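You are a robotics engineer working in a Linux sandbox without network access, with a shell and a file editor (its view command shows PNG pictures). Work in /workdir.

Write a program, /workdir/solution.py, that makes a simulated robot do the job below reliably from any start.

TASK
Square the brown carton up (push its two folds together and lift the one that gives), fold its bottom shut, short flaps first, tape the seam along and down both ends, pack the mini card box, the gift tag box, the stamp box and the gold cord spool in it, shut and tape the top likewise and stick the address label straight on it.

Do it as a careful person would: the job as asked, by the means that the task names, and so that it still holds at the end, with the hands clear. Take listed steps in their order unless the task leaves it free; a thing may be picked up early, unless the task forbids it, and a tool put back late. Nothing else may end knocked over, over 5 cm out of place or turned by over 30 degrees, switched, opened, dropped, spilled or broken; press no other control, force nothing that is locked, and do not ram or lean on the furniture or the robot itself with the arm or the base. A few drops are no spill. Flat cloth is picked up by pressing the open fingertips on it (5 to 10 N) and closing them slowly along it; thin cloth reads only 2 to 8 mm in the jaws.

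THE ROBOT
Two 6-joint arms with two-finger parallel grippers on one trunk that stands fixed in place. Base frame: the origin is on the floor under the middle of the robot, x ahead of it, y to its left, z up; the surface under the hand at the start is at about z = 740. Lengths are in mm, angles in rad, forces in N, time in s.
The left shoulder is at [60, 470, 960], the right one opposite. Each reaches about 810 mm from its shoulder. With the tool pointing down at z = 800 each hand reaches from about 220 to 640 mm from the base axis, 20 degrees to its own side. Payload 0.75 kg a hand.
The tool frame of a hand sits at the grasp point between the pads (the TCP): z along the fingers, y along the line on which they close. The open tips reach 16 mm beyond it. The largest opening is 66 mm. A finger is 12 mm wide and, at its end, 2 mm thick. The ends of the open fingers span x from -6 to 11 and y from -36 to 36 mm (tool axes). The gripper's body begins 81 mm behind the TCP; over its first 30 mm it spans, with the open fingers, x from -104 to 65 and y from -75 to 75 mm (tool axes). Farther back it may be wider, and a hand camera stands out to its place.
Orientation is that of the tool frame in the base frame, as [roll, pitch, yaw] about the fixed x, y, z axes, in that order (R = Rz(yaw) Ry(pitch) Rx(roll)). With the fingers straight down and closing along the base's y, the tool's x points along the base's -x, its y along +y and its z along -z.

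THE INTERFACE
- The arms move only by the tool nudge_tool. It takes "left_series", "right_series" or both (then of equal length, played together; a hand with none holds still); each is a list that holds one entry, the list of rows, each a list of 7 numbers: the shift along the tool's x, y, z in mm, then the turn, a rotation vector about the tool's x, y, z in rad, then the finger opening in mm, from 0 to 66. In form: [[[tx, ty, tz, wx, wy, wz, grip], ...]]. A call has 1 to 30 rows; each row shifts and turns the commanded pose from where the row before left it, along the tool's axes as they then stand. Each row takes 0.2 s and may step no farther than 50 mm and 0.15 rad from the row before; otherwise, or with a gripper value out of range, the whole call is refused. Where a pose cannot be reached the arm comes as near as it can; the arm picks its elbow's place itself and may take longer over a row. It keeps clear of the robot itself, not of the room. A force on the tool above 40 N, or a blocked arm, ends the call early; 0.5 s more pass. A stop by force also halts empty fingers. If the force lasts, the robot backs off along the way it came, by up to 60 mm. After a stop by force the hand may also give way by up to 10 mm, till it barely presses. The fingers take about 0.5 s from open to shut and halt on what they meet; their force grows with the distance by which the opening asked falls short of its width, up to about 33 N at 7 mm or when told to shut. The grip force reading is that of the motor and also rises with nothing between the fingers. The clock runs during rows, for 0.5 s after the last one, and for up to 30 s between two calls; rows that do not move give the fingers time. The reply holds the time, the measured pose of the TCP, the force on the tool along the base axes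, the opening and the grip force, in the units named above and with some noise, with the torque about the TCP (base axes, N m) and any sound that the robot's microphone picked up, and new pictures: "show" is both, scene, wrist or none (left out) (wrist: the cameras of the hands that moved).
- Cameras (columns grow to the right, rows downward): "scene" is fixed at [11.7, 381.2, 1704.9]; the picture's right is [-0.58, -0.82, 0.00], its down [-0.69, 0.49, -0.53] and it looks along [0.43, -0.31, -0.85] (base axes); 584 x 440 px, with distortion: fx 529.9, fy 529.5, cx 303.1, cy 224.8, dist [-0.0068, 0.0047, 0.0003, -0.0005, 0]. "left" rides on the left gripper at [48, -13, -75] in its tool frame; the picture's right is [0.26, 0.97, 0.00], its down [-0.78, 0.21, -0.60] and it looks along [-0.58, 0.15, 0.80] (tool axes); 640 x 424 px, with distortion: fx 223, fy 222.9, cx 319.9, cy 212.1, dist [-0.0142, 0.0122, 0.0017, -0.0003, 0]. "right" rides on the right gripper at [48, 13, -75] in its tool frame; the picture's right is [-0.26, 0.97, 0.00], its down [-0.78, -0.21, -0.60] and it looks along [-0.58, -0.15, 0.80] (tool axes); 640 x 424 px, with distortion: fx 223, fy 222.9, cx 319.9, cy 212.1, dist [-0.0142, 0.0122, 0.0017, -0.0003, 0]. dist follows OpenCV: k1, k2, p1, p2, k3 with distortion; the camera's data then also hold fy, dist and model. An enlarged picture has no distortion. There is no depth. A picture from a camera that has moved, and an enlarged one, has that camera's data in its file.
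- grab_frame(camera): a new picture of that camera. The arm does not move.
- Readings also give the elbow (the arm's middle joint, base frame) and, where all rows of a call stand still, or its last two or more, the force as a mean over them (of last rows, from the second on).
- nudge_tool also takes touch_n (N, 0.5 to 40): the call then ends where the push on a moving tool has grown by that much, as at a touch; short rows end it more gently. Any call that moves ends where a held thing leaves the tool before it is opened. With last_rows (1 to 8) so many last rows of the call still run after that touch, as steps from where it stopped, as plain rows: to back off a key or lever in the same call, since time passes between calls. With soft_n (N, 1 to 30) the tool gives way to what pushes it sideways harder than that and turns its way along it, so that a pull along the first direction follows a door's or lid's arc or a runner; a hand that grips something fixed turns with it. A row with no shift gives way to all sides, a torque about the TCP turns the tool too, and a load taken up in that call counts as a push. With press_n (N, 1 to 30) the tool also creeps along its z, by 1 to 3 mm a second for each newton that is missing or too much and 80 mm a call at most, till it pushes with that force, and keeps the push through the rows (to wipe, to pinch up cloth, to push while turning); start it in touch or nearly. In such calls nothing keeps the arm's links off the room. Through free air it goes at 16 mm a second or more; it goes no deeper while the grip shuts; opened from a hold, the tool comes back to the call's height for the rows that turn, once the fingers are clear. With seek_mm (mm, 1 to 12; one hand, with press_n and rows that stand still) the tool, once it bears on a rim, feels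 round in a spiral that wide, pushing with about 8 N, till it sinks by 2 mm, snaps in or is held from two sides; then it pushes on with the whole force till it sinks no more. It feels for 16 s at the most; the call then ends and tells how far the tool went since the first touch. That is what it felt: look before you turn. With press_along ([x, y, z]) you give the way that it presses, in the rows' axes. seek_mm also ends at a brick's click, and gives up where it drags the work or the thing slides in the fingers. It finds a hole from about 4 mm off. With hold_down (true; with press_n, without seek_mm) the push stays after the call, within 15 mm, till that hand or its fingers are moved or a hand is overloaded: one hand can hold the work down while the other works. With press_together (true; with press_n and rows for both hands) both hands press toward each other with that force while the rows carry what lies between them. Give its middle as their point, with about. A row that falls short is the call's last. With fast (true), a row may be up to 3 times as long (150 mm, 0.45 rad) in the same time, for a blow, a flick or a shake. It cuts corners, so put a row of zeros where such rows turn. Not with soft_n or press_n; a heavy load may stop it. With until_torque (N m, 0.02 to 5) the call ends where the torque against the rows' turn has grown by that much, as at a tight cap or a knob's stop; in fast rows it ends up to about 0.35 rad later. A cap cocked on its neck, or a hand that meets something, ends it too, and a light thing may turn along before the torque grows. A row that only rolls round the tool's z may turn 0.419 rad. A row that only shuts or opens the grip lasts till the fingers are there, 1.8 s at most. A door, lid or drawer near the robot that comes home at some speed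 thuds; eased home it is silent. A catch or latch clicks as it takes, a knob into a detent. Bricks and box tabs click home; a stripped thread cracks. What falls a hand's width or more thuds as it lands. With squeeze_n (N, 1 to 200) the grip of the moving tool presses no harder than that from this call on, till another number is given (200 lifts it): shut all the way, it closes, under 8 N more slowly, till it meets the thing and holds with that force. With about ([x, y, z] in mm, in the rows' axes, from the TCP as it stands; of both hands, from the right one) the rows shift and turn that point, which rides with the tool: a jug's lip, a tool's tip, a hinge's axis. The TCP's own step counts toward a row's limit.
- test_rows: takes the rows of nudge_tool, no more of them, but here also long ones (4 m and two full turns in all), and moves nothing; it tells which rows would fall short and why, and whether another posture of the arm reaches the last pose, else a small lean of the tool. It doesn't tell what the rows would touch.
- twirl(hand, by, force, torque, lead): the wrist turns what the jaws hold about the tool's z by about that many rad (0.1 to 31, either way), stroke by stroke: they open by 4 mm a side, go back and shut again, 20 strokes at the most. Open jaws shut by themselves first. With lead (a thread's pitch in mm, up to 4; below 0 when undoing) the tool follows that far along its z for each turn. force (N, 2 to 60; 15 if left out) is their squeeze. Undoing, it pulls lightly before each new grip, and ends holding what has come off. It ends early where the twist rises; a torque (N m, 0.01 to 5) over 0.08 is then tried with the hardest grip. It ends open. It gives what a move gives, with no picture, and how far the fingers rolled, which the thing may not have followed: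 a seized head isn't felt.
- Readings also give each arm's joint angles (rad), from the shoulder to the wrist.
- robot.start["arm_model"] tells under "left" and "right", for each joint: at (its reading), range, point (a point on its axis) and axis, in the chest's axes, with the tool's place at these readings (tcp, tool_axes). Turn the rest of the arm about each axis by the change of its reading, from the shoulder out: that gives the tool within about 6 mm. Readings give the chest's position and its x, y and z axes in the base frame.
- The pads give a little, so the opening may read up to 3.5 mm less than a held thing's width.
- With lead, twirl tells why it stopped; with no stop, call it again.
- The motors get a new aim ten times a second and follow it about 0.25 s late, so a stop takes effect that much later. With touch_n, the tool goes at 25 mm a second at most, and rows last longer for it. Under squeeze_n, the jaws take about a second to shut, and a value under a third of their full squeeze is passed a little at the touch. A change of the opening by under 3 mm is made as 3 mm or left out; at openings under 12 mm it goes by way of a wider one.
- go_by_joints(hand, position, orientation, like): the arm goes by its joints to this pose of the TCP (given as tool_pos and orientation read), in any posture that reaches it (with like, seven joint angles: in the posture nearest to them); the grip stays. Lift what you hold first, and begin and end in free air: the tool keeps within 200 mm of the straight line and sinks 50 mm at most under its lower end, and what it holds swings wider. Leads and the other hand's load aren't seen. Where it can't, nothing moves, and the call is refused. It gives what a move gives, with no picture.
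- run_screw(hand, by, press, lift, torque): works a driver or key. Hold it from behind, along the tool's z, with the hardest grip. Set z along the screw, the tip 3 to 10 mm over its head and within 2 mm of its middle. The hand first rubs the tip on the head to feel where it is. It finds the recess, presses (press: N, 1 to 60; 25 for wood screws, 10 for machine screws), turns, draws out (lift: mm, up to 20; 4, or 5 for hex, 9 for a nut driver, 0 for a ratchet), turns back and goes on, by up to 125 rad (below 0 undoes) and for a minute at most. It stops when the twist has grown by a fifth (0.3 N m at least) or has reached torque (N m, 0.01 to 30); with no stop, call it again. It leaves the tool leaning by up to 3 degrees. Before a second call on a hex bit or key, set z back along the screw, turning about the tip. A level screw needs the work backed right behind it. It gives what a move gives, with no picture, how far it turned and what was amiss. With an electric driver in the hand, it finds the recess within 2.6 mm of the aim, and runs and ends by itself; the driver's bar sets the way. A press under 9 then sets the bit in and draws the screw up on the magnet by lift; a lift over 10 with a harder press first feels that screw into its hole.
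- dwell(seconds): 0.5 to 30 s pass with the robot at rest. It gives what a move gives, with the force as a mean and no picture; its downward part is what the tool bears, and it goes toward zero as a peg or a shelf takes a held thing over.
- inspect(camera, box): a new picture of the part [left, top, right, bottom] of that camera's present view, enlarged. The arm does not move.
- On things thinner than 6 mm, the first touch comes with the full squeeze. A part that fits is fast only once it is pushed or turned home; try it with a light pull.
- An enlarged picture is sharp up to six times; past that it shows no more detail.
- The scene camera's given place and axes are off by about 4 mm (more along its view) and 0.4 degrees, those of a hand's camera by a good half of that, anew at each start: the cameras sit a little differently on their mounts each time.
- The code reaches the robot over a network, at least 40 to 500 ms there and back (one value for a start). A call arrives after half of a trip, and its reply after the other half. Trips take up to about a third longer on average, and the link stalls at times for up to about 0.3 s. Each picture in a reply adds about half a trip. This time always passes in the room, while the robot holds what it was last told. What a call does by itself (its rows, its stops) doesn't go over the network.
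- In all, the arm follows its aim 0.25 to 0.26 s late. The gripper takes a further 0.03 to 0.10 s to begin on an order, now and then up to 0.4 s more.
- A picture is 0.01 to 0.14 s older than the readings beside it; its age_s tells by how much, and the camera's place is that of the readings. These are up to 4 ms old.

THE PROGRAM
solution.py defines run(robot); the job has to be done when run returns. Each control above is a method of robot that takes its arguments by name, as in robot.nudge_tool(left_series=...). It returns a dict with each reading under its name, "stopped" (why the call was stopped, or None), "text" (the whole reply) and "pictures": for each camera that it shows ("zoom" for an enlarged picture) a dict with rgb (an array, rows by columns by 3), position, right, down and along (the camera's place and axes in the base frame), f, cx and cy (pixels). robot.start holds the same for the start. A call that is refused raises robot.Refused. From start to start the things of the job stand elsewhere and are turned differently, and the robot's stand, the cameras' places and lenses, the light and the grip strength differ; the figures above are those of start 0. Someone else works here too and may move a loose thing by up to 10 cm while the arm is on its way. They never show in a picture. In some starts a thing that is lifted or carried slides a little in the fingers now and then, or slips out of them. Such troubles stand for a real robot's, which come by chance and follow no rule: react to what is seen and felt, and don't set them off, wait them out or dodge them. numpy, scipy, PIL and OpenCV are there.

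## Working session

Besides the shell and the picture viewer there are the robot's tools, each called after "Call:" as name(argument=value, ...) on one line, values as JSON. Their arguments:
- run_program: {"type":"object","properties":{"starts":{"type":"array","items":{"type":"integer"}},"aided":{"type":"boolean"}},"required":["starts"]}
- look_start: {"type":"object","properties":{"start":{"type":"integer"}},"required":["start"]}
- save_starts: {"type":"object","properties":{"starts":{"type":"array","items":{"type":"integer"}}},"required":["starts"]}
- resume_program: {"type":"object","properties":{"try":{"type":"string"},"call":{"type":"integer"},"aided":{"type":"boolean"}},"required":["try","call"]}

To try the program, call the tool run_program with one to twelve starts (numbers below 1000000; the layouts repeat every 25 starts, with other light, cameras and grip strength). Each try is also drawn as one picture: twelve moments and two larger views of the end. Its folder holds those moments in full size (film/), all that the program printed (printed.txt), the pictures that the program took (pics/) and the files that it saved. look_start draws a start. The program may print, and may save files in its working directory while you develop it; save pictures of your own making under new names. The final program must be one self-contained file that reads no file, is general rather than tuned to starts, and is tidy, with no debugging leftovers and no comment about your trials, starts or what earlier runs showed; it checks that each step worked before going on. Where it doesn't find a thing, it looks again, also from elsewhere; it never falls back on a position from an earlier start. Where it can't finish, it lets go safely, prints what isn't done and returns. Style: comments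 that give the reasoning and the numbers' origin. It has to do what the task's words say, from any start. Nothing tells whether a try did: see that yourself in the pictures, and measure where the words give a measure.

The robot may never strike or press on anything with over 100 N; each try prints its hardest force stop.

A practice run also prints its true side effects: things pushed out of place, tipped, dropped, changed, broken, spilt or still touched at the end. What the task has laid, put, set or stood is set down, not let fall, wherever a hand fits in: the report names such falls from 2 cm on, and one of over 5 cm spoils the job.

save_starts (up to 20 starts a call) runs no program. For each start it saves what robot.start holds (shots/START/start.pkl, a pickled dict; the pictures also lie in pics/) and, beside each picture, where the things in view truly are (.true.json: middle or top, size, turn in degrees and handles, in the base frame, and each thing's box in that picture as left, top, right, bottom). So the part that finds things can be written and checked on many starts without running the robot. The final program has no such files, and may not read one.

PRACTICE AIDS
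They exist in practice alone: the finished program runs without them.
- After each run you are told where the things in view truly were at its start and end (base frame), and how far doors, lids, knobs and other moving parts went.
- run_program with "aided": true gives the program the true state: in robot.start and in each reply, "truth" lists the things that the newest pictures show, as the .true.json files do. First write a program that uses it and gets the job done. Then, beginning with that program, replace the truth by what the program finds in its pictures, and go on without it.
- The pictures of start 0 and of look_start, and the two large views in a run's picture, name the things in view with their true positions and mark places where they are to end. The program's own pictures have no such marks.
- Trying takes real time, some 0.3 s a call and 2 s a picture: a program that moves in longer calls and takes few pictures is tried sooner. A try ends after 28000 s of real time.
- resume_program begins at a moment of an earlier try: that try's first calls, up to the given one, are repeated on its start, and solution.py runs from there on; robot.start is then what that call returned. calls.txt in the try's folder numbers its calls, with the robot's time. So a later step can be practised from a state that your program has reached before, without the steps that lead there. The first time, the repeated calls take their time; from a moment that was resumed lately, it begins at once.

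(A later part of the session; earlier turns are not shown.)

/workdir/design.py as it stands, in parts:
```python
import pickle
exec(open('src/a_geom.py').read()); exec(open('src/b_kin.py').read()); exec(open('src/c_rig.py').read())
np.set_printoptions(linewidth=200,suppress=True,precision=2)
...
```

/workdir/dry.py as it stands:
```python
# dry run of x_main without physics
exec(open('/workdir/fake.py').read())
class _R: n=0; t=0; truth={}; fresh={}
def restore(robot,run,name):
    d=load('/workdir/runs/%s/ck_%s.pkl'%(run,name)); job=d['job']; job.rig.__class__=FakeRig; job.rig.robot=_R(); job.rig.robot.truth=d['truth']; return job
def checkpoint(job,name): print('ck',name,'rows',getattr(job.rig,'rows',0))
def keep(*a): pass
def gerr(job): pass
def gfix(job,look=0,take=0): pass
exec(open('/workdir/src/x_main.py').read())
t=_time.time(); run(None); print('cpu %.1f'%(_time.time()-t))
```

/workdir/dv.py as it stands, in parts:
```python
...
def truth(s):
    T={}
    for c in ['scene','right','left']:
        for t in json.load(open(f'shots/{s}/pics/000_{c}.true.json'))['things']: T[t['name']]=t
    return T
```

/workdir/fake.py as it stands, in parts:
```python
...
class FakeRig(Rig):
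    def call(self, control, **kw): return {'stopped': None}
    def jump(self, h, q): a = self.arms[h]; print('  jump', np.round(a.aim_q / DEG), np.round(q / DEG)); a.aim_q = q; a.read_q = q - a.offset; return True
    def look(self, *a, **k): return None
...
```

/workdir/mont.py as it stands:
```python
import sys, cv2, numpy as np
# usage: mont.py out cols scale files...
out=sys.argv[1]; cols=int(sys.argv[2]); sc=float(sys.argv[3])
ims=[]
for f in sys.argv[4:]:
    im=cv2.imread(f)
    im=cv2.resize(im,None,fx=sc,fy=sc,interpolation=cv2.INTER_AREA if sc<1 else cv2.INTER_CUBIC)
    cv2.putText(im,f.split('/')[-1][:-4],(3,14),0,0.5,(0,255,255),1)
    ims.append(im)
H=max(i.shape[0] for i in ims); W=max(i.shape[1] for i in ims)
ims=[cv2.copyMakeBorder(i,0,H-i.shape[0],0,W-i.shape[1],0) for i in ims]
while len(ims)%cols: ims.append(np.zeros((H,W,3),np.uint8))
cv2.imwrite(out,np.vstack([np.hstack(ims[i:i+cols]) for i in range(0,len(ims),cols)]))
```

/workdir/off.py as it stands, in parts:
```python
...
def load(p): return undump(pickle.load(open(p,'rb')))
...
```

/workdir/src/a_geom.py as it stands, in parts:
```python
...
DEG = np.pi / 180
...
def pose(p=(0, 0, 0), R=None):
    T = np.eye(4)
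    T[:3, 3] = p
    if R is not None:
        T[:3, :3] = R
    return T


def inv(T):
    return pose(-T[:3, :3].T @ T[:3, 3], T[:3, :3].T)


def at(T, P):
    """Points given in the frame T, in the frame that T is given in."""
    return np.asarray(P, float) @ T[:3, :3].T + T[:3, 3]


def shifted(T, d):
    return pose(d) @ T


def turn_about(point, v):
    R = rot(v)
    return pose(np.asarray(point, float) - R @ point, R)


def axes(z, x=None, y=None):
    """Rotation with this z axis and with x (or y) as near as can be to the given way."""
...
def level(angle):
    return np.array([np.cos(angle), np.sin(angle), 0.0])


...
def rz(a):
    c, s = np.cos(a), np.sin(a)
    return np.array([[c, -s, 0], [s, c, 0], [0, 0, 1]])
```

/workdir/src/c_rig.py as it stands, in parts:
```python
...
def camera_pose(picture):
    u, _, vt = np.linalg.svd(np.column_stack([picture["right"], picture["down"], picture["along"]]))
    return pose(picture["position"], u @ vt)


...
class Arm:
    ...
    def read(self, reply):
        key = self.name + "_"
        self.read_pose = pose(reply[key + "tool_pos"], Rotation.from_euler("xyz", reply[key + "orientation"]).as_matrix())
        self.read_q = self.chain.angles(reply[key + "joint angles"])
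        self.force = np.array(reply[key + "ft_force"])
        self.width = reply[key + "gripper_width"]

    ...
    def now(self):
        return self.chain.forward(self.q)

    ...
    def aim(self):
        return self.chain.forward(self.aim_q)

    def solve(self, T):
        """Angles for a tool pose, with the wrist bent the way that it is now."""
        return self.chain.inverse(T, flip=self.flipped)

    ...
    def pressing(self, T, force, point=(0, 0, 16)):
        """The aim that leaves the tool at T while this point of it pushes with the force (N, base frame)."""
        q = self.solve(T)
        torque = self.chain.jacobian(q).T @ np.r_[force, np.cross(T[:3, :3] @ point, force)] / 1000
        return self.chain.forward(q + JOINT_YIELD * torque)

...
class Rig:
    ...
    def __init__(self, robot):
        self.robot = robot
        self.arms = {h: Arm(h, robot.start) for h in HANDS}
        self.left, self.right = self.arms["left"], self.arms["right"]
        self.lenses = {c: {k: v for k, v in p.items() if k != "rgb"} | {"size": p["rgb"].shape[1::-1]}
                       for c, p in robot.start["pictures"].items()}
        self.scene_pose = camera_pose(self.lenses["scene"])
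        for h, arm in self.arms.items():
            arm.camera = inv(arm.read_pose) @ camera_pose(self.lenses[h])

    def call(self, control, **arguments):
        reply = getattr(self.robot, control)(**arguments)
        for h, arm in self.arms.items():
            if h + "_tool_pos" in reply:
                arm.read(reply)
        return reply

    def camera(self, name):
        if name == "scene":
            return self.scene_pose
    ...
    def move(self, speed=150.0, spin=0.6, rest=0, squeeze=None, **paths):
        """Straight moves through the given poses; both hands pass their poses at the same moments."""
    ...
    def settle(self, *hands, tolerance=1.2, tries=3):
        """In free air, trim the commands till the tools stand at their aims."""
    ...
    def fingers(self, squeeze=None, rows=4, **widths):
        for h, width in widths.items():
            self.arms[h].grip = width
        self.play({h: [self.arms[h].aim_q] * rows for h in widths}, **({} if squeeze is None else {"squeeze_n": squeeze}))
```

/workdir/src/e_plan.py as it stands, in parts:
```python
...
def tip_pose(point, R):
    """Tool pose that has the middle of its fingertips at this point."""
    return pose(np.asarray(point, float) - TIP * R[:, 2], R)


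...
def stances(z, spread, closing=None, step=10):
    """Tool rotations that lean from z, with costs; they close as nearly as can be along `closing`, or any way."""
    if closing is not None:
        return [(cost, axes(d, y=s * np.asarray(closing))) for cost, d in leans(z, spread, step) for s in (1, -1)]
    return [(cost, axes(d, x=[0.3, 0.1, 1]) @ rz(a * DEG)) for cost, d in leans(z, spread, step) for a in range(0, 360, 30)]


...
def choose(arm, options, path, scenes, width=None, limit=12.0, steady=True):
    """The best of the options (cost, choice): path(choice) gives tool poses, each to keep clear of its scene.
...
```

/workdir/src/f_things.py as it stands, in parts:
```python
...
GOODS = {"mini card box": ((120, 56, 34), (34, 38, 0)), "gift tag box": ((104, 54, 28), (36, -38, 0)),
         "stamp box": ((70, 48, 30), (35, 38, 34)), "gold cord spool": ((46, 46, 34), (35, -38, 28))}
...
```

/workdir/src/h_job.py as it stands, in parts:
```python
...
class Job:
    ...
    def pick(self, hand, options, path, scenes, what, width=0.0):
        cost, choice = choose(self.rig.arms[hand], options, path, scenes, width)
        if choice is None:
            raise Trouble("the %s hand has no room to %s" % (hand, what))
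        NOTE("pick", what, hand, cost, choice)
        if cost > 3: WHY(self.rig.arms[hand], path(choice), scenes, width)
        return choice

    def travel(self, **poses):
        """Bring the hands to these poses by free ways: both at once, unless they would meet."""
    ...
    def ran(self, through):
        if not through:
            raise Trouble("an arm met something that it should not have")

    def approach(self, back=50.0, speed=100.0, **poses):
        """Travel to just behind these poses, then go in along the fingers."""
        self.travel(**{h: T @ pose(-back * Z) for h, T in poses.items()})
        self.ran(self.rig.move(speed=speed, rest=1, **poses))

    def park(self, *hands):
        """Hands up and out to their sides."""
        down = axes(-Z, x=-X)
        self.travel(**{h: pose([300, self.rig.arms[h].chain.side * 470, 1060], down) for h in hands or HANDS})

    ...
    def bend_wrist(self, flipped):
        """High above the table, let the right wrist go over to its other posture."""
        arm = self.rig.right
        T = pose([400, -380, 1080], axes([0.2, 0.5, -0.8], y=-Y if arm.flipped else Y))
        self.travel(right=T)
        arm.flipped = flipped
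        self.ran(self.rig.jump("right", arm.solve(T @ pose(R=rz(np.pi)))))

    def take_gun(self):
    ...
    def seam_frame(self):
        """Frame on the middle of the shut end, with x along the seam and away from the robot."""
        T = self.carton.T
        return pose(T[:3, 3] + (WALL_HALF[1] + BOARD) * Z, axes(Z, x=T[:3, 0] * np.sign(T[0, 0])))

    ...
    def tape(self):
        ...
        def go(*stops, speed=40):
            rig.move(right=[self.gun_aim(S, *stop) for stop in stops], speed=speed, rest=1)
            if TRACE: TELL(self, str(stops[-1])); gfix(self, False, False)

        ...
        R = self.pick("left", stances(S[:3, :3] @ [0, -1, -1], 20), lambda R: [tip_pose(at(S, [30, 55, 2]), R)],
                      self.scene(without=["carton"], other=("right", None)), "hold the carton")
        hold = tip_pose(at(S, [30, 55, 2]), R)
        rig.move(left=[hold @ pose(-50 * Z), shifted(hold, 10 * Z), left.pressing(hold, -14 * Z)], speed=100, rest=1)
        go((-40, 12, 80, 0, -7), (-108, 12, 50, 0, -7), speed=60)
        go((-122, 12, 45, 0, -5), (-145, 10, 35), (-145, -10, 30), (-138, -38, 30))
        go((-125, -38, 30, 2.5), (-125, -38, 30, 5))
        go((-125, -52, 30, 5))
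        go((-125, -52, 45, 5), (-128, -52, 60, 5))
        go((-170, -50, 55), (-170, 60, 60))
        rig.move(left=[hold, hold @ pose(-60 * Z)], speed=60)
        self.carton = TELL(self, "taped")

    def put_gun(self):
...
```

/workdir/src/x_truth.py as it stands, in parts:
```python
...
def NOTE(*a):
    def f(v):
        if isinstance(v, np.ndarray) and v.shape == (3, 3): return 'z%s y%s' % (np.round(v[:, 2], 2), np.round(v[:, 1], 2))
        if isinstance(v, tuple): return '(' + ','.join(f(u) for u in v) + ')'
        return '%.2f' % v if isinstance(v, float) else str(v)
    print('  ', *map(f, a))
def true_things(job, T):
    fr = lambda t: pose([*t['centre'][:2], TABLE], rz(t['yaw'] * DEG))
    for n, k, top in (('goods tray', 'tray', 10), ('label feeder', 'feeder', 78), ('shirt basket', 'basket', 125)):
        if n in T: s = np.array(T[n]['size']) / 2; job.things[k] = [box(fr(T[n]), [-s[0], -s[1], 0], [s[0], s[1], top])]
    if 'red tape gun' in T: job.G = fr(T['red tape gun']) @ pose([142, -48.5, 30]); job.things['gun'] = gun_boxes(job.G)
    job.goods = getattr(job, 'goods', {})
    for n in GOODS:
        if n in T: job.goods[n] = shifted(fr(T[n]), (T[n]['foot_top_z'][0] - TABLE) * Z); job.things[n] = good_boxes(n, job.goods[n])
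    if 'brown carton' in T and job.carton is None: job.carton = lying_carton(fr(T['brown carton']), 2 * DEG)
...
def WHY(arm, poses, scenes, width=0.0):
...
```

View /workdir/v/a.png

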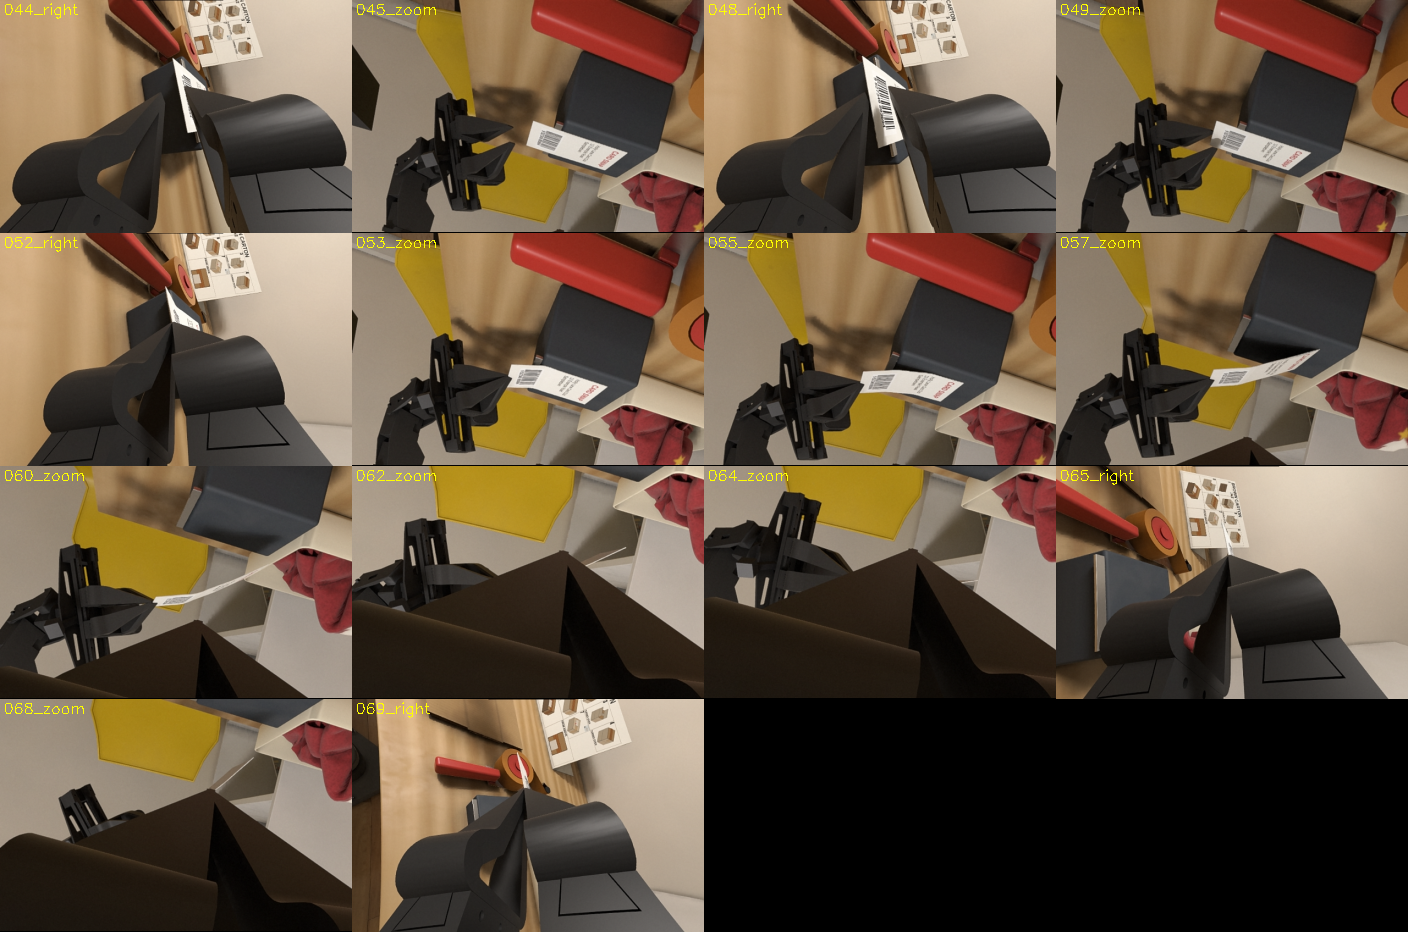

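```bash
cd /workdir
python3 - <<'E'
p='src/c_rig.py'; s=open(p).read()
s=s.replace('''        self.scene_pose = camera_pose(self.lenses["scene"])
        for h''','''        self.scene_pose = camera_pose(self.lenses["scene"])
        self.heard = ""
        for h''')
s=s.replace('''                arm.read(reply)
        return reply
''','''                arm.read(reply)
        self.heard += " ".join(line for line in reply["text"].split("\\n") if "heard:" in line)
        return reply
''')
open(p,'w').write(s)
p='src/h_job.py'; s=open(p).read()
s=s.replace('''        self.ran(self.rig.jump("right", arm.solve(T @ pose(R=rz(np.pi)))))
''','''        q = arm.solve(T @ pose(R=rz(np.pi)))
        self.ran(any(self.rig.jump("right", q) and np.abs(arm.q - q).max() < 0.15 for _ in range(3)))
''')
s=s.replace('''        go((-125, -52, 45, 5), (-128, -52, 60, 5))
''','''        rig.heard = ""
        for elevation in (44, 48, 52, 56, 60, 64):
            go((-125 - (elevation - 44) / 5, -52, elevation, 5))
            if "snap" in rig.heard:
                break
''')
s=s.replace("go((-170, -50, 55), (-170, 60, 60))","go((-170, -50, 50), (-170, 60, 60), speed=80)")
s+='''
    # -- Label --------------------------------------------------------------

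    def stick_label(self):
        """Pinch the label by the end that sticks out of the feeder, and lay it on the right long flap, free end first."""
        rig, left, right, S = self.rig, self.rig.left, self.rig.right, self.seam_frame()
        pinch = np.array([13.0, 0, 0])
        free = LABEL[0] - pinch[0]

        def holding(frame, pitch, slant, side):
            return frame @ turn_about(pinch, pitch * DEG * Y) @ tip_pose(pinch, axes(level(slant * DEG), y=side * Z))

        def place(slant):
            """Frame of the label on the carton; it points the way that has the hand come from the right."""
            return S @ pose([0, -LABEL[1] / 2 - 2, 0], rz(np.pi * (slant < 0))) @ pose(-LABEL[0] / 2 * X)

        def laying(choice):
            """The label droops by 14 degrees more than it is pitched; the hand goes round its free end, which stays put."""
            _, pitch, slant, side = choice
            arc = [(pitch + 14, 30)] + [(a, 0) for a in np.linspace(pitch + 14, 4, 4)]
            return [holding(place(slant) @ pose([free * (1 - np.cos(a * DEG)), 0, free * np.sin(a * DEG) + up]), pitch, slant, side) for a, up in arc]

        def taking(choice):
            pitch, _, slant, side = choice
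            return [holding(self.label @ pose(d), pitch, slant, side) for d in ([-25, -25 * np.tan(slant * DEG / 2), 0], [0, 0, 0], [12, 0, 50], [15, 0, 140])]

        options = [((pitch / 35) ** 2 + lay / 30 + abs(abs(slant) - 45) / 40, (pitch, lay, slant, side)) for pitch in (15, 22, 30, 38, 46, 54)
                   for lay in (30, 38, 46) for slant in (-60, -45, -30, -15, 15, 30, 45, 60) for side in (1, -1)]
        cost, choice = choose(right, options, lambda c: taking(c) + laying(c), self.scene(), 8.0, steady=False)
        NOTE("label", cost, choice); WHY(right, taking(choice) + laying(choice), self.scene(), 8.0)
        before, take, *lifted = taking(choice)
        right.grip = 18
        self.approach(back=20, right=before)
        rig.settle("right")
        rig.move(right=take, speed=30, rest=1)
        rig.fingers(right=0, squeeze=15, rows=6)
        rig.move(right=lifted, speed=50, rest=1)
        LAB(self, "peeled")
        sheet = inv(lifted[-1]) @ shifted(self.label, self.label[:3, :3] @ [15, 0, 140]) @ turn_about(pinch, (choice[0] + 14) * DEG * Y)
        right.carried = np.array([[*at(sheet, [x, y, 0]), 12, 8] for x in (60, 105) for y in (-30, 30)])
        over, *down = laying(choice)
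        self.travel(right=shifted(over, 20 * Z))
        right.carried = None
        rig.move(right=over, speed=50, rest=2)
        rig.settle("right")
        LAB(self, "over")
        checkpoint(self, "over")
        for T in down:
            rig.move(right=T, speed=30, rest=1)
            LAB(self, "down")
        L = place(choice[2])

        def smoothing(R, spots):
            return [tip_pose(at(L, [x, 0, 0]), R) for x in spots]

        scene = self.scene(without=["carton"], other=("right", None))
        options = stances(L[:3, :3] @ [-np.sin(30 * DEG), 0, -np.cos(30 * DEG)], 30, closing=L[:3, 1])
        options = [(cost, R) for cost, R in options if abs(R[2, 1]) < 0.02]
        R = self.pick("left", options, lambda R: smoothing(R, (108, 60)), scene, "smooth the label", 44.0)

        def stroke(*spots):
            poses = smoothing(R, spots)
            rig.move(left=[shifted(poses[0], 12 * Z), left.pressing(poses[0], -7 * Z)], speed=60, rest=1)
            rig.move(left=[left.pressing(T, -7 * Z) for T in poses[1:]], speed=35, rest=1)
            return shifted(poses[-1], 12 * Z)

        left.grip = 44
        self.travel(left=shifted(smoothing(R, [108])[0], 40 * Z))
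        stroke(108, 60)
        LAB(self, "stroked")
        rig.fingers(right=8)
        LAB(self, "opened")
        rig.move(right=[shifted(down[-1], L[:3, :3] @ d) for d in ([-25, 0, 2], [-45, 0, 15])], speed=30, rest=1)
        LAB(self, "pulled")
        rig.move(right=right.aim @ pose(-60 * Z))
        self.park("right")
        rig.move(left=left.pressing(smoothing(R, [5])[0], -7 * Z), speed=35, rest=1)
        rig.move(left=shifted(smoothing(R, [5])[0], 20 * Z), speed=60)
        LAB(self, "smoothed")
        left.grip = 0
        rig.move(left=shifted(smoothing(R, [108])[0], 20 * Z))
        rig.move(left=shifted(stroke(108, 5), 40 * Z))
        self.park("left")
        LAB(self, "done")
'''
open(p,'w').write(s)
p='src/f_things.py'; s=open(p).read()
s+='''

LABEL = (114.0, 76.0)       # its frame lies on the middle of the edge that sticks out, with x along the label
'''
open(p,'w').write(s)
p='src/x_truth.py'; s=open(p).read()
s=s.replace("    job.goods = getattr","    if 'address label' in T: a = (T['address label']['yaw'] + 90) * DEG; job.label = pose(np.array(T['address label']['centre']) - 57 * level(a), rz(a))\n    job.goods = getattr")
s+='''
def LAB(job, label):
    rig = job.rig; rig.look('scene', at(job.seam_frame(), [[i * 130, j * 100, k] for i in (-1, 1) for j in (-1, 1) for k in (-20, 40)])); t = rig.robot.fresh.get('address label'); c = rig.robot.fresh.get('brown carton')
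    print('   ', label, rig.robot.n, t and (np.round(at(inv(job.seam_frame()), t['centre'])), t['yaw'], t['tilt'], t['foot_top_z']), c and (c['centre'], c['yaw']), *['%s d%s' % (h[0], np.round(a.now[:3, 3] - a.aim[:3, 3])) for h, a in rig.arms.items()])
'''
open(p,'w').write(s)
E
echo "def LAB(*a): pass" >> fake.py
sed -i "s/    def call(self, control, \*\*kw): return {'stopped': None}/    def call(self, control, **kw): return {'stopped': None, 'text': ''}/" fake.py
cat > src/x_main.py <<'E'
def run(robot):
    job=restore(robot,'053_start10','held2'); rig=job.rig; L,R=rig.left,rig.right; rig.heard=''
    true_things(job,{k:v for k,v in rig.robot.truth.items() if k not in GOODS})
    job.take_gun()
    job.tape()
    job.put_gun()
    job.bend_wrist(False)
    job.park()
    checkpoint(job,'gun2')
    job.stick_label()
E
sh b.sh; python3 dry.py 2>&1 | cut -c1-200 | tail
```

```text
  jump [ -3. -11. 105.  33.  76. -12.] [  -3.  -11.  105. -147.  -76.  -12.]
   pick take up the tape gun right 2.92 (0,9,45,-15)
ck hover rows 115
   pick hold the carton left 0.25 z[-0.24 -0.7  -0.68] y[-0.61  0.65 -0.45]
  jump [  -3.  -11.  105. -147.  -76.  -12.] [ -3. -11. 105.  33.  76. -12.]
ck gun2 rows 484
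   label 2.95 (22,46,-45,-1)
ck over rows 605
   pick smooth the label left 0.22 z[ 0.42 -0.27 -0.87] y[0.54 0.84 0.  ]
cpu 1.1
```

Call:
resume_program(try="053_start10", call=483, aided=true)

```text
start 10: the program ran to its end; ended at 990 s after 93 calls; force stops 0; side effects: none; picture: runs/056_start10/film.png
truly, at the start (base frame, mm): brown carton middle [498.0, 40.0, 742.0], turned -90.0 degrees; mini card box middle [588.0, 295.0, 761.0], turned -88.0 degrees; brown carton inside top [453.0, 40.0, 823.0], turned -90.0 degrees; gift tag box middle [498.0, 290.0, 758.0], turned -93.0 degrees; stamp box middle [410.0, 338.0, 759.0], turned -86.0 degrees; gold cord spool middle [410.0, 243.0, 761.0], turned 90.0 degrees; address label middle [447.0, -495.0, 815.0], turned -90.0 degrees; goods tray middle [498.0, 295.0, 745.0], turned -90.0 degrees; brown carton back bottom flap middle [407.0, -120.0, 751.0], turned to 0.0 degrees (shut 90.0, open 0.0); brown carton right bottom flap middle [411.0, -150.0, 745.0], turned to -0.0 degrees (shut 90.0, open 0.0); brown carton front bottom flap middle [407.0, 40.0, 742.0], turned to 0.0 degrees (shut 90.0, open 0.0); brown carton left bottom flap middle [411.0, 70.0, 748.0], turned to 0.0 degrees (shut 90.0, open 0.0); brown carton back wall middle [498.0, -120.0, 751.0], turned to 178.0 degrees (shut 90.0, open 0.0); brown carton right wall middle [498.0, -150.0, 745.0], turned to 2.0 degrees (shut 90.0, open 0.0); brown carton left wall middle [498.0, 70.0, 748.0], turned to 2.0 degrees (shut 90.0, open 0.0); brown carton back top flap middle [589.0, -120.0, 751.0], turned to 0.0 degrees (shut 90.0, open 0.0)
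truly, at the end (base frame, mm): brown carton middle [557.0, 13.0, 792.0], turned -4.0 degrees; address label middle [540.0, -108.0, 845.0], turned 86.0 degrees; label feeder middle [473.0, -495.0, 777.0], turned -90.0 degrees; red tape gun middle [520.0, -334.0, 769.0], turned 6.0 degrees; goods tray middle [498.0, 295.0, 745.0], turned -90.0 degrees
truly, parts that move: brown carton back bottom flap turns from 90 (shut) to 0 (open) degrees: 0 at the start, 0 to 0 on the way, 0 at the end; brown carton right bottom flap turns from 90 (shut) to 0 (open) degrees: -0 at the start, -0 to -0 on the way, -0 at the end; brown carton front bottom flap turns from 90 (shut) to 0 (open) degrees: 0 at the start, 0 to 90 on the way, 90 at the end; brown carton left bottom flap turns from 90 (shut) to 0 (open) degrees: 0 at the start, 0 to 89.7 on the way, 89.7 at the end; brown carton back wall turns from 90 (shut) to 0 (open) degrees: 178 at the start, 87.8 to 178 on the way, 87.9 at the end; brown carton right wall turns from 90 (shut) to 0 (open) degrees: 2 at the start, 2 to 92.2 on the way, 92.1 at the end; brown carton left wall turns from 90 (shut) to 0 (open) degrees: 2 at the start, 2 to 92.2 on the way, 92.1 at the end; brown carton back top flap turns from 90 (shut) to 0 (open) degrees: 0 at the start, -23.4 to 90.8 on the way, 90.3 at the end
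?] |l d[5 -5 28] w0 |r d[-24 8 12] w25
      gun t883 [18. -6. -4.] swivel -0.7 pry -12.1 roller [-122.    2.    7.] axis [ -2. -57.  -0.] elev 31 F [-5.8 -4.6  1.2]
   [call 523] heard: snap, rip
(-125.0, -52, 44, 5) [524] K[418 -22 792] hd -33 up[0 0 57] skew 88 F0[100,90,90,90] F1[?,90,90,?] |l d[5 -5 28] w0 |r d[-25 8 3] w26
      gun t886 [19. -8. -3.] swivel -0.3 pry -14.0 roller [-120.   -1.    0.] axis [ -2. -57.   1.] elev 43 F [-4.1 13.3 -9.5]
   [call 525] heard: snap
(-170, 60, 60) [526] K[418 -22 792] hd -33 up[0 0 57] skew 88 F0[100,90,90,90] F1[?,90,90,?] |l d[5 -5 29] w0 |r d[1 -2 -2] w24
      gun t889 [21. -7. -4.] swivel -0.7 pry -7.0 roller [-189.   -4.   96.] axis [ -1. -57.   2.] elev 68 F [ -0.4   0.9 -11.3]
taped [528] K[418 -22 792] hd -33 up[0 0 57] skew 88 F0[100,90,90,90] F1[?,90,90,?] |l d[-2 1 -5] w0 |r d[1 -2 -1] w24
== checkpoint gun2 at call 536, t=917.8
   label 2.95 (22,46,-45,-1)
    peeled 544 (array([ 283., -381.,   84.]), -90.0, 36, [899.0, 960.0]) ([465.0, 46.0, 792.0], -33.0) l d[ 1.  1. -0.] r d[ 1.  1. -1.]
    over 549 (array([-39., -41.,  76.]), 57.0, 56, [876.0, 968.0]) ([465.0, 46.0, 792.0], -33.0) l d[ 1.  1. -0.] r d[ 1. -0.  1.]
== checkpoint over at call 549, t=945.2
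    down 551 (array([-40., -42.,  46.]), 57.0, 57, [846.0, 938.0]) ([465.0, 46.0, 792.0], -33.0) l d[ 1.  1. -0.] r d[-0. -0.  0.]
    down 553 (array([-24., -41.,  36.]), 57.0, 41, [844.0, 919.0]) ([465.0, 46.0, 792.0], -33.0) l d[ 1.  1. -0.] r d[-0.  0.  0.]
    down 555 (array([-13., -41.,  22.]), 57.0, 23, [844.0, 892.0]) ([465.0, 46.0, 792.0], -33.0) l d[ 1.  1. -0.] r d[0. 2. 2.]
    down 557 (array([ -9., -40.,  10.]), 57.0, 0, [844.0, 868.0]) ([465.0, 47.0, 792.0], -32.0) l d[ 1.  1. -0.] r d[1. 3. 9.]
   pick smooth the label left 0.22 z[ 0.42 -0.27 -0.87] y[0.54 0.84 0.  ]
    stroked 561 (array([ 19., -45.,  12.]), 63.0, 0, [844.0, 871.0]) ([478.0, 33.0, 792.0], -27.0) l d[-17. -11.  17.] r d[ 24. -13.  12.]
    opened 563 (array([ 17., -44.,  17.]), 63.0, 0, [844.0, 881.0]) ([483.0, 32.0, 792.0], -27.0) l d[-11. -13.  17.] r d[11. -3.  6.]
    pulled 565 (array([ 29., -44.,  -1.]), 63.0, 0, [844.0, 846.0]) ([484.0, 31.0, 792.0], -27.0) l d[-10. -13.  16.] r d[-0.  1.  2.]
    smoothed 570 (array([ 77., -31.,  -1.]), 74.0, 0, [844.0, 846.0]) ([508.0, 27.0, 792.0], -16.0) l d[ 4.  3. -2.] r d[ 0. -1.  1.]
    done 576 (array([149.,  -7.,  -1.]), 86.0, 0, [844.0, 846.0]) ([557.0, 13.0, 792.0], -4.0) l d[-0. -2.  2.] r d[ 0. -1.  1.]
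```

```bash
cd /workdir; python3 mont.py v/a.png 3 0.75 $(ls runs/056_start10/pics/*zoom.png | tail -9); grep -n "heard\|gun t" runs/056_start10/printed.txt | cut -c1-130 | head -24
```

```text
2:      gun t842 [11. -6.  1.] swivel -3.6 pry 1.6 roller [142.  11.  69.] axis [ -0. -57.  -4.] elev 100 F [ 1.9 -0.1  0.7]
3:      gun t845 [12. -6.  2.] swivel -2.8 pry 1.3 roller [145.  -5.  78.] axis [  0. -57.   1.] elev 102 F [ 2.2  0.4 -8. ]
5:   [call 505] heard: rip
7:      gun t852 [16. -2.  1.] swivel -3.6 pry 15.0 roller [130.   1.   2.] axis [ -0. -57.  -1.] elev 108 F [-0.7 -5.3 -1.9]
8:   [call 507] heard: rip
10:      gun t854 [17. -2.  1.] swivel -3.5 pry 16.8 roller [130.   1.  33.] axis [ -0. -57.  -0.] elev 107 F [  4.9  -3.6 -11.7]
12:      gun t857 [17. -5.  1.] swivel -3.3 pry 2.6 roller [105.   2.  64.] axis [  0. -57.  -0.] elev 99 F [11.7  4.7 -7.3]
13:   [call 511] heard: rip, rip, rip
15:      gun t861 [17. -5.  0.] swivel -3.0 pry 0.6 roller [24.  3. 63.] axis [ -0. -57.  -0.] elev 95 F [7.9 3.2 1. ]
17:   [call 515] heard: rip, rip, rip, rip
19:      gun t875 [18. -3. -4.] swivel -1.2 pry 2.8 roller [-95.  -1.  66.] axis [ -2. -57.   1.] elev 49 F [ 0.  -8.6  3.7]
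21:      gun t880 [18. -3. -5.] swivel -0.9 pry 1.8 roller [-131.    1.   21.] axis [ -2. -57.   0.] elev 30 F [-0.3  1.8  0.4]
22:   [call 519] heard: rip
24:      gun t882 [18. -6. -4.] swivel -0.4 pry -12.0 roller [-122.   -2.   15.] axis [ -2. -57.   0.] elev 31 F [-4.8 -2.  -2.5]
26:      gun t883 [18. -6. -4.] swivel -0.7 pry -12.1 roller [-122.    2.    7.] axis [ -2. -57.  -0.] elev 31 F [-5.8 -4.6  1.2]
27:   [call 523] heard: snap, rip
29:      gun t886 [19. -8. -3.] swivel -0.3 pry -14.0 roller [-120.   -1.    0.] axis [ -2. -57.   1.] elev 43 F [-4.1 13.3 -9.5]
30:   [call 525] heard: snap
32:      gun t889 [21. -7. -4.] swivel -0.7 pry -7.0 roller [-189.   -4.   96.] axis [ -1. -57.   2.] elev 68 F [ -0.4   0.9 -11.3
```

View /workdir/v/a.png

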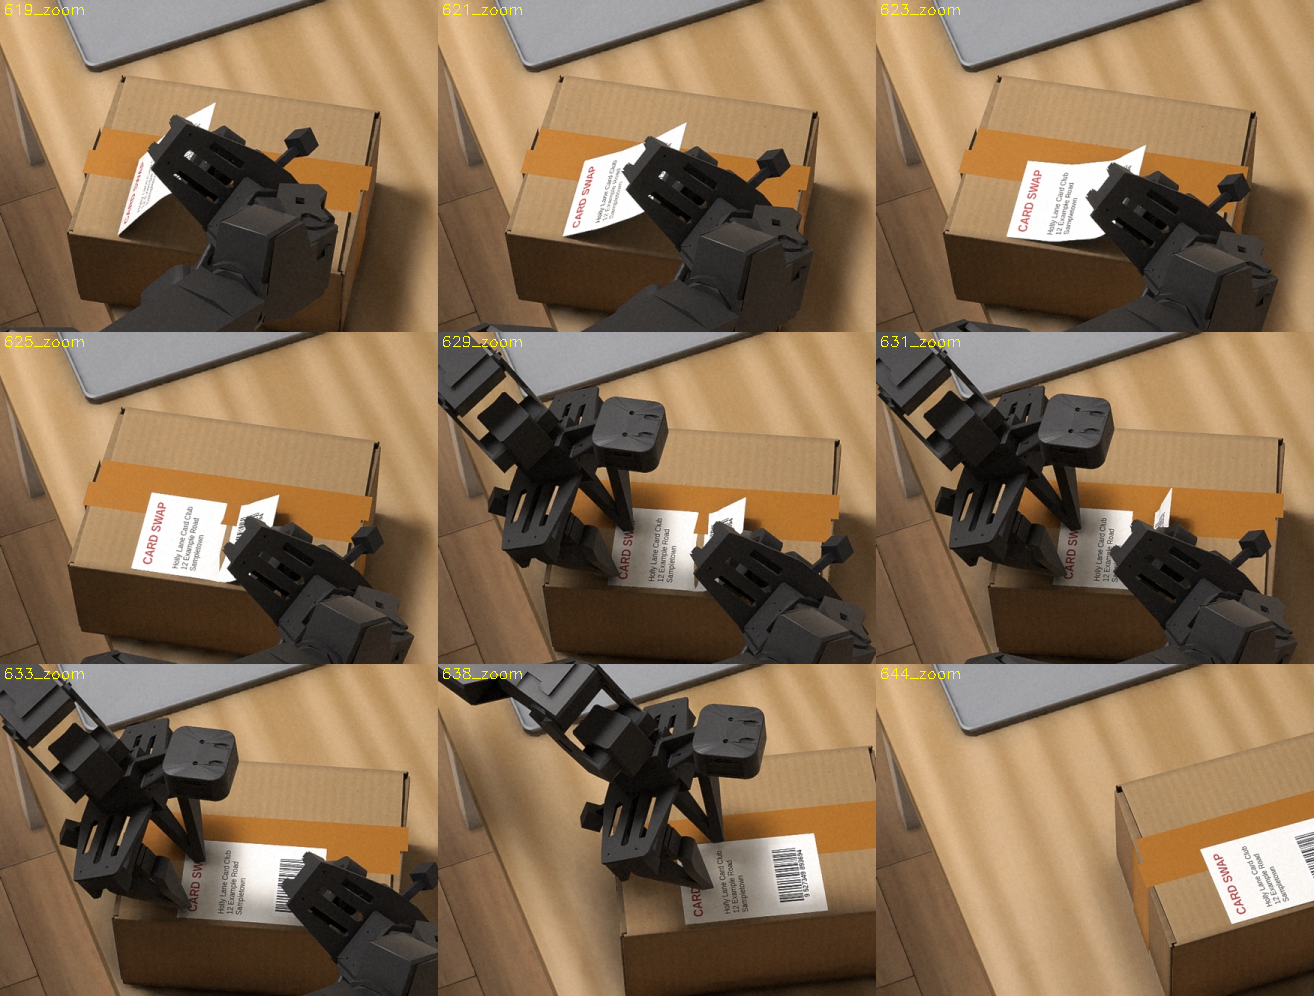

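```bash
cd /workdir
python3 mont.py v/a.png 4 0.6 $(for n in 0 1 2 3 4 5 6 7 8 9 11 12 13 14 15 17; do echo shots/$n/pics/000_scene.png; done)
python3 - <<'E'
exec(open('/workdir/fake.py').read())
for n in range(25):
    T={}
    for f in glob.glob('/workdir/shots/%d/pics/000_*.true.json' % n):
        for t in json.load(open(f))['things']: T[t['name']]=t
    g=lambda k:(tuple(int(v) for v in T[k]['centre'][:2])+(int(T[k]['yaw']),)) if k in T else None
    print(n,'C',g('brown carton'),'tray',g('goods tray'),'gun',g('red tape gun'),'lab',g('address label'),'bask',g('shirt basket'),[k for k in T if not any(w in k for w in ('carton','tray','gun','label','basket','box','spool'))])
E
```

```text
0 C (409, 135, -105) tray (486, 411, -74) gun None lab (396, -424, -85) bask None []
1 C (378, 127, -97) tray (437, 383, -98) gun None lab (331, -429, -70) bask None []
2 C (469, -43, -76) tray None gun (451, -383, 4) lab (381, -545, -81) bask None []
3 C (493, 77, -98) tray (516, 344, -98) gun None lab (456, -461, -95) bask None []
4 C (364, 157, -82) tray (398, 431, -81) gun None lab (357, -382, -90) bask None []
5 C (475, 57, -97) tray (464, 311, -79) gun None lab (389, -504, -105) bask None []
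6 C (470, 208, -80) tray (504, 457, -95) gun None lab (459, -347, -88) bask None []
7 C (488, 144, -83) tray (504, 410, -76) gun None lab (442, -415, -101) bask (683, -568, -90) ['red t-shirt']
8 C (434, 131, -108) tray (427, 381, -98) gun None lab (335, -395, -92) bask None []
9 C (444, 69, -78) tray (445, 363, -87) gun None lab (401, -443, -98) bask None []
10 C (498, 40, -90) tray (498, 295, -90) gun None lab (447, -495, -90) bask None []
11 C (485, 12, -89) tray (514, 278, -88) gun None lab (422, -536, -72) bask None []
12 C (423, 40, -105) tray (483, 287, -83) gun None lab (377, -493, -98) bask None []
13 C (424, 158, -76) tray (452, 443, -103) gun (464, -173, -5) lab (403, -336, -91) bask None []
14 C (469, -40, -74) tray (477, 245, -96) gun None lab (371, -535, -91) bask None []
15 C (449, 155, -87) tray (456, 463, -115) gun (434, -192, 7) lab (366, -361, -110) bask (633, -518, -90) ['red t-shirt']
16 C (458, 50, -104) tray (511, 298, -97) gun None lab (431, -538, -77) bask None []
17 C (487, 180, -89) tray (528, 448, -107) gun (489, -197, -1) lab (428, -383, -57) bask None []
18 C (448, 137, -86) tray (454, 395, -106) gun None lab (376, -417, -118) bask None []
19 C (466, 109, -95) tray (507, 402, -102) gun (478, -239, 3) lab (435, -397, -89) bask None []
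20 C (432, 30, -90) tray (415, 282, -88) gun None lab (346, -517, -98) bask None []
21 C (399, 60, -84) tray (390, 323, -92) gun None lab (347, -482, -93) bask None []
22 C (499, 164, -103) tray (497, 412, -91) gun None lab (452, -426, -104) bask None []
23 C (478, 129, -94) tray (499, 398, -98) gun (492, -220, -10) lab (421, -430, -71) bask (683, -568, -90) ['red t-shirt']
24 C None tray (517, 453, -78) gun None lab (426, -381, -79) bask None []
```

View /workdir/v/a.png

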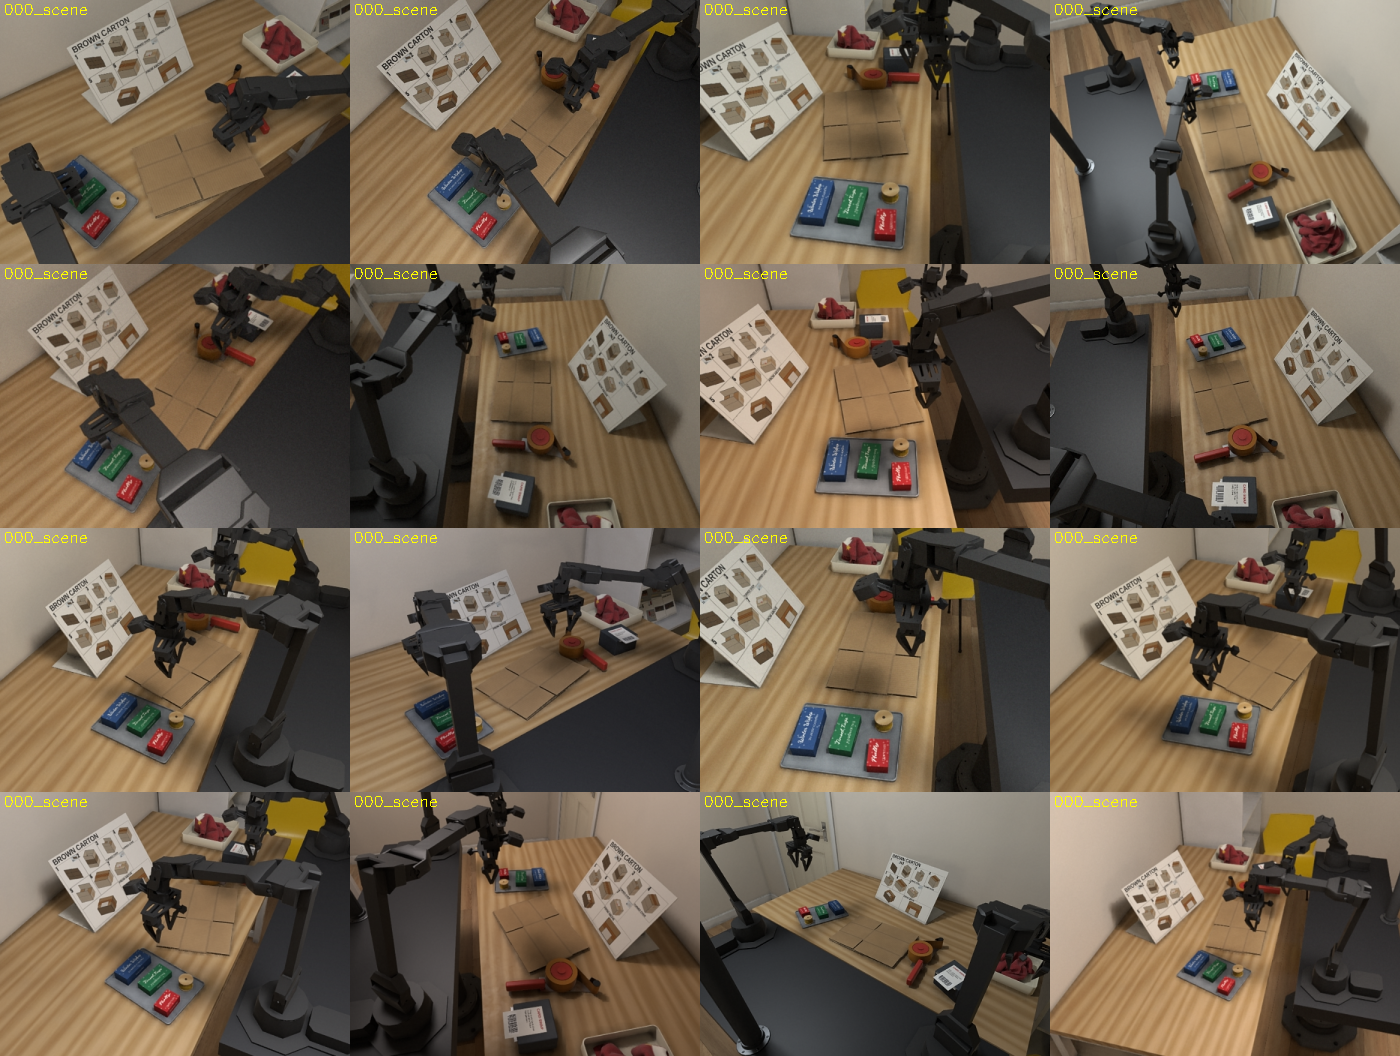

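```bash
cd /workdir; df -h . | tail -1; du -sh runs; sed -n '/^def run(robot)/,$p' runs/027_start10/solution.py; cut -c1-150 runs/027_start10/printed.txt | tail -22; sed -n '/^def run(robot)/,$p' runs/036_start10/solution.py;  sed -n '/^def run(robot)/,$p' runs/049_start10/solution.py; cat off.py
```

```text
/dev/vda        252G  2.3G   79G   3% /
748M	runs
def run(robot):
    job=restore(robot,'026_start10','open'); rig=job.rig
    job.carton=TELL(job,'start'); C=job.carton.floor(); way=C[:3,:3]
    def P(skew,r=138):
        e=np.interp(skew,[20,65,92,116,150],[45,33,30,35,55])*DEG
        z=way@(np.cos(e)*level(np.pi-10*DEG)-np.sin(e)*Z)
        point=[110,-20,-1]+ry(-skew*DEG)@[r,0,-BOARD]
        return tip_pose(at(C,point),axes(z,y=Z))@pose([0,33,0])
    cur=[50]
    def to(a,label=None):
        n=int(abs(a-cur[0])/10)+1
        rig.move(right=[P(s) for s in np.linspace(cur[0],a,n+1)[1:]],speed=110,rest=2); cur[0]=a
        if label: job.carton=TELL(job,label)
    to(138); rig.call('dwell',seconds=4); to(65,'after138 4s')
    to(138); rig.call('dwell',seconds=20); TELL(job,'held'); to(65,'after138 20s')
    rig.call('dwell',seconds=15); job.carton=TELL(job,'later')
    checkpoint(job,'open')
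    c=job.carton
    rig.right.grip=0
    def F(a,r=60):
        e=25*DEG; b=np.interp(a,[0,90,135],[25,65,80])*DEG
        return tip(at(c.flap(0,a*DEG),[BOARD/2,15,r]),way@(np.cos(e)*level(np.pi-b)-np.sin(e)*Z),y=Z)
    job.approach(right=F(-12)); cur=[-12]
    def fl(a,label=None):
        n=int(abs(a-cur[0])/15)+1
        rig.move(right=[F(s) for s in np.linspace(cur[0],a,n+1)[1:]],speed=80,rest=2); cur[0]=a
        if label: TELL(job,label)
    fl(45,'f45'); fl(90,'f90'); fl(20,'back'); fl(115,'f115'); fl(135,'f135'); fl(40,'back')
    fl(135); rig.call('dwell',seconds=8); fl(40,'back held')
    rig.look('scene',box_corners(c.boxes()))
    checkpoint(job,'flap')
start [64] K[504 34 822] hd -88 up[0 57 0] skew 81 F0[0,0,-1,0] F1[0,0,?,?] |l d[6 -5 13] w0 |r d[3 1 1] w66
after138 4s [68] K[504 50 824] hd -87 up[0 57 0] skew 91 F0[0,0,-1,0] F1[0,0,?,0] |l d[7 -4 13] w0 |r d[2 -1 1] w66
held [71] K[502 106 800] hd -87 up[0 57 0] skew 135 F0[0,0,-1,0] F1[0,0,?,0] |l d[8 -4 13] w0 |r d[3 -2 8] w66
after138 20s [73] K[505 54 823] hd -87 up[0 57 0] skew 93 F0[0,0,-1,0] F1[0,0,?,0] |l d[8 -4 13] w0 |r d[1 0 0] w66
later [75] K[505 54 823] hd -87 up[0 57 0] skew 93 F0[0,0,-1,0] F1[0,0,?,0] |l d[8 -4 13] w0 |r d[1 0 0] w66
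== checkpoint open at call 75, t=179.5
   [call 78] right hand out of reach, approached as far as the arm can: row 4 (row 4: joint 4 at its end (1 is at the shoulder); short by 15.0 mm and 
f45 [79] K[504 78 819] hd -87 up[0 57 0] skew 111 F0[2,0,-1,0] F1[0,0,?,0] |l d[8 -4 13] w0 |r d[-5 -16 4] w0
   [call 80] right hand out of reach, approached as far as the arm can: row 1 (row 1: joint 4 at its end (1 is at the shoulder); short by 10.0 mm and 
f90 [81] K[504 79 818] hd -87 up[0 57 0] skew 111 F0[2,0,-1,0] F1[0,0,?,0] |l d[8 -4 13] w0 |r d[-42 -40 5] w0
back [83] K[505 54 823] hd -87 up[0 57 0] skew 93 F0[2,0,-1,0] F1[0,0,?,0] |l d[8 -4 13] w0 |r d[-12 -52 12] w0
   [call 84] right hand out of reach, approached as far as the arm can: row 6 (row 6: joint 4 at its end (1 is at the shoulder); short by 6.0 mm and 0
f115 [85] K[504 77 819] hd -87 up[0 57 0] skew 110 F0[2,0,-1,0] F1[0,0,?,0] |l d[8 -4 13] w0 |r d[-59 -40 6] w0
   [call 86] right hand out of reach, approached as far as the arm can: row 1 (row 1: joint 4 at its end (1 is at the shoulder); short by 6.0 mm and 0
f135 [87] K[504 77 819] hd -87 up[0 57 0] skew 110 F0[2,0,-1,0] F1[0,0,?,0] |l d[8 -4 13] w0 |r d[-75 -30 5] w0
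back [89] K[505 54 823] hd -87 up[0 57 0] skew 93 F0[2,0,-1,0] F1[0,0,?,0] |l d[8 -4 13] w0 |r d[-43 -72 13] w0
back held [93] K[524 60 824] hd -82 up[0 57 0] skew 93 F0[2,0,-1,-1] F1[0,0,?,1] |l d[8 -3 10] w0 |r d[-41 -72 13] w0
== checkpoint flap at call 94, t=207.6
def run(robot):
    job=restore(robot,'032_start10','up'); rig=job.rig
    job.swing(np.array([400,0]),-90*DEG)
    job.fold_short('left',1,[-10,15,35,60,90,110,125,140])
    checkpoint(job,'s1')
    assert job.carton.folds[0,2]>0.7 or 'FakeRig' in globals()
    job.fold_short('right',1,[-10,15,35,60,90,110,125,140])
    rig.look('scene',box_corners(job.carton.boxes()))
    checkpoint(job,'short')
    assert job.carton.folds[0,0]>0.7 or 'FakeRig' in globals()
    job.park()
    job.swing(np.array([425,0]),-35*DEG)
    checkpoint(job,'swung')
    A=[-10,8,15,25,40,60,80,90]
    P=job.plan_fold(1,A)
    rig.left.grip=rig.right.grip=0
    job.approach(**{h:p[0] for h,p in P.items()})
    for k in range(1,len(A)):
        rig.move(speed=50,rest=2,**{h:p[k] for h,p in P.items()}); TELL(job,'a%d'%A[k])
    rig.call('dwell',seconds=4); job.carton=TELL(job,'held')
    rig.look('scene',box_corners(job.carton.boxes()))
    checkpoint(job,'long')
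def run(robot):
    job=restore(robot,'045_start10','taped'); rig=job.rig; L,R=rig.left,rig.right
    job.carton=job.carton.upended()
    near=-np.sign(job.carton.T[0,1])*Y
    job.roll(0,near,np.array([505,-10]),-90*DEG)
    checkpoint(job,'lying')
    job.park('left')
    job.stand_up(np.array([430,0]),-90*DEG)
    job.park()
    job.carton=TELL(job,'parked')
    checkpoint(job,'open2')
# offline access to the library
import os
for _p in sorted(os.listdir('/workdir/src')):
    if _p.endswith('.py') and (_p[0]<'x' or _p in('x_dev.py','x_truth.py','x_exp.py')): exec(compile(open('/workdir/src/'+_p).read(),'/workdir/src/'+_p,'exec'))
def load(p): return undump(pickle.load(open(p,'rb')))
def save(name,ims,cols=3,scale=1):
    H=max(i.shape[0] for i in ims); W=max(i.shape[1] for i in ims)
    ims=[cv2.copyMakeBorder(i,0,H-i.shape[0],0,W-i.shape[1],0) for i in ims]
    while len(ims)%cols: ims.append(np.zeros((H,W,3),np.uint8))
    m=np.vstack([np.hstack(ims[i:i+cols]) for i in range(0,len(ims),cols)])
    if scale!=1: m=cv2.resize(m,None,fx=scale,fy=scale,interpolation=cv2.INTER_AREA if scale<1 else cv2.INTER_CUBIC)
    cv2.imwrite('/workdir/v/'+name+'.png',m[:,:,::-1])
def dots(im,uv,c=(0,255,255),r=1):
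    for u in np.reshape(uv,(-1,2)):
        if abs(u).max()<3e3: cv2.circle(im,(int(u[0]*16),int(u[1]*16)),int(r*16),c,-1,cv2.LINE_AA,4)
import glob
if 'Job' not in globals():
    class Job: pass
def pic(path,rig,name):
    from dv import loadpic
    p=loadpic(path)
    if name=='scene': return View(p,rig.scene_pose,name)
    a=rig.arms[name]; q=a.chain.inverse(camera_pose(p)@inv(a.camera),flip=False)
    return View(p,a.chain.forward(q+a.offset)@a.camera@a.mount,name)
def rect(v,T,xr,yr,st=0.5,grid=20):
    """view drawn on the x-y plane of T, with a grid"""
    u,w=np.meshgrid(np.arange(xr[0],xr[1],st),np.arange(yr[1],yr[0],-st)); im=sample(v.rgb,v.project(at(T,np.stack([u,w,0*u],-1)))).copy()
    ov=im.copy()
    for x in range(int(np.ceil(xr[0]/grid))*grid,xr[1],grid):
        c=int((x-xr[0])/st); ov[:,c]=(0,255,255); cv2.putText(im,str(x),(c+1,10),0,0.33,(255,255,255),1)
    for y in range(int(np.ceil((yr[0]+1)/grid))*grid,yr[1]+1,grid):
        c=int((yr[1]-y)/st); ov[c]=(0,255,255); cv2.putText(im,str(y),(1,c-1),0,0.33,(255,255,255),1)
    return cv2.addWeighted(im,0.75,ov,0.25,0)
```

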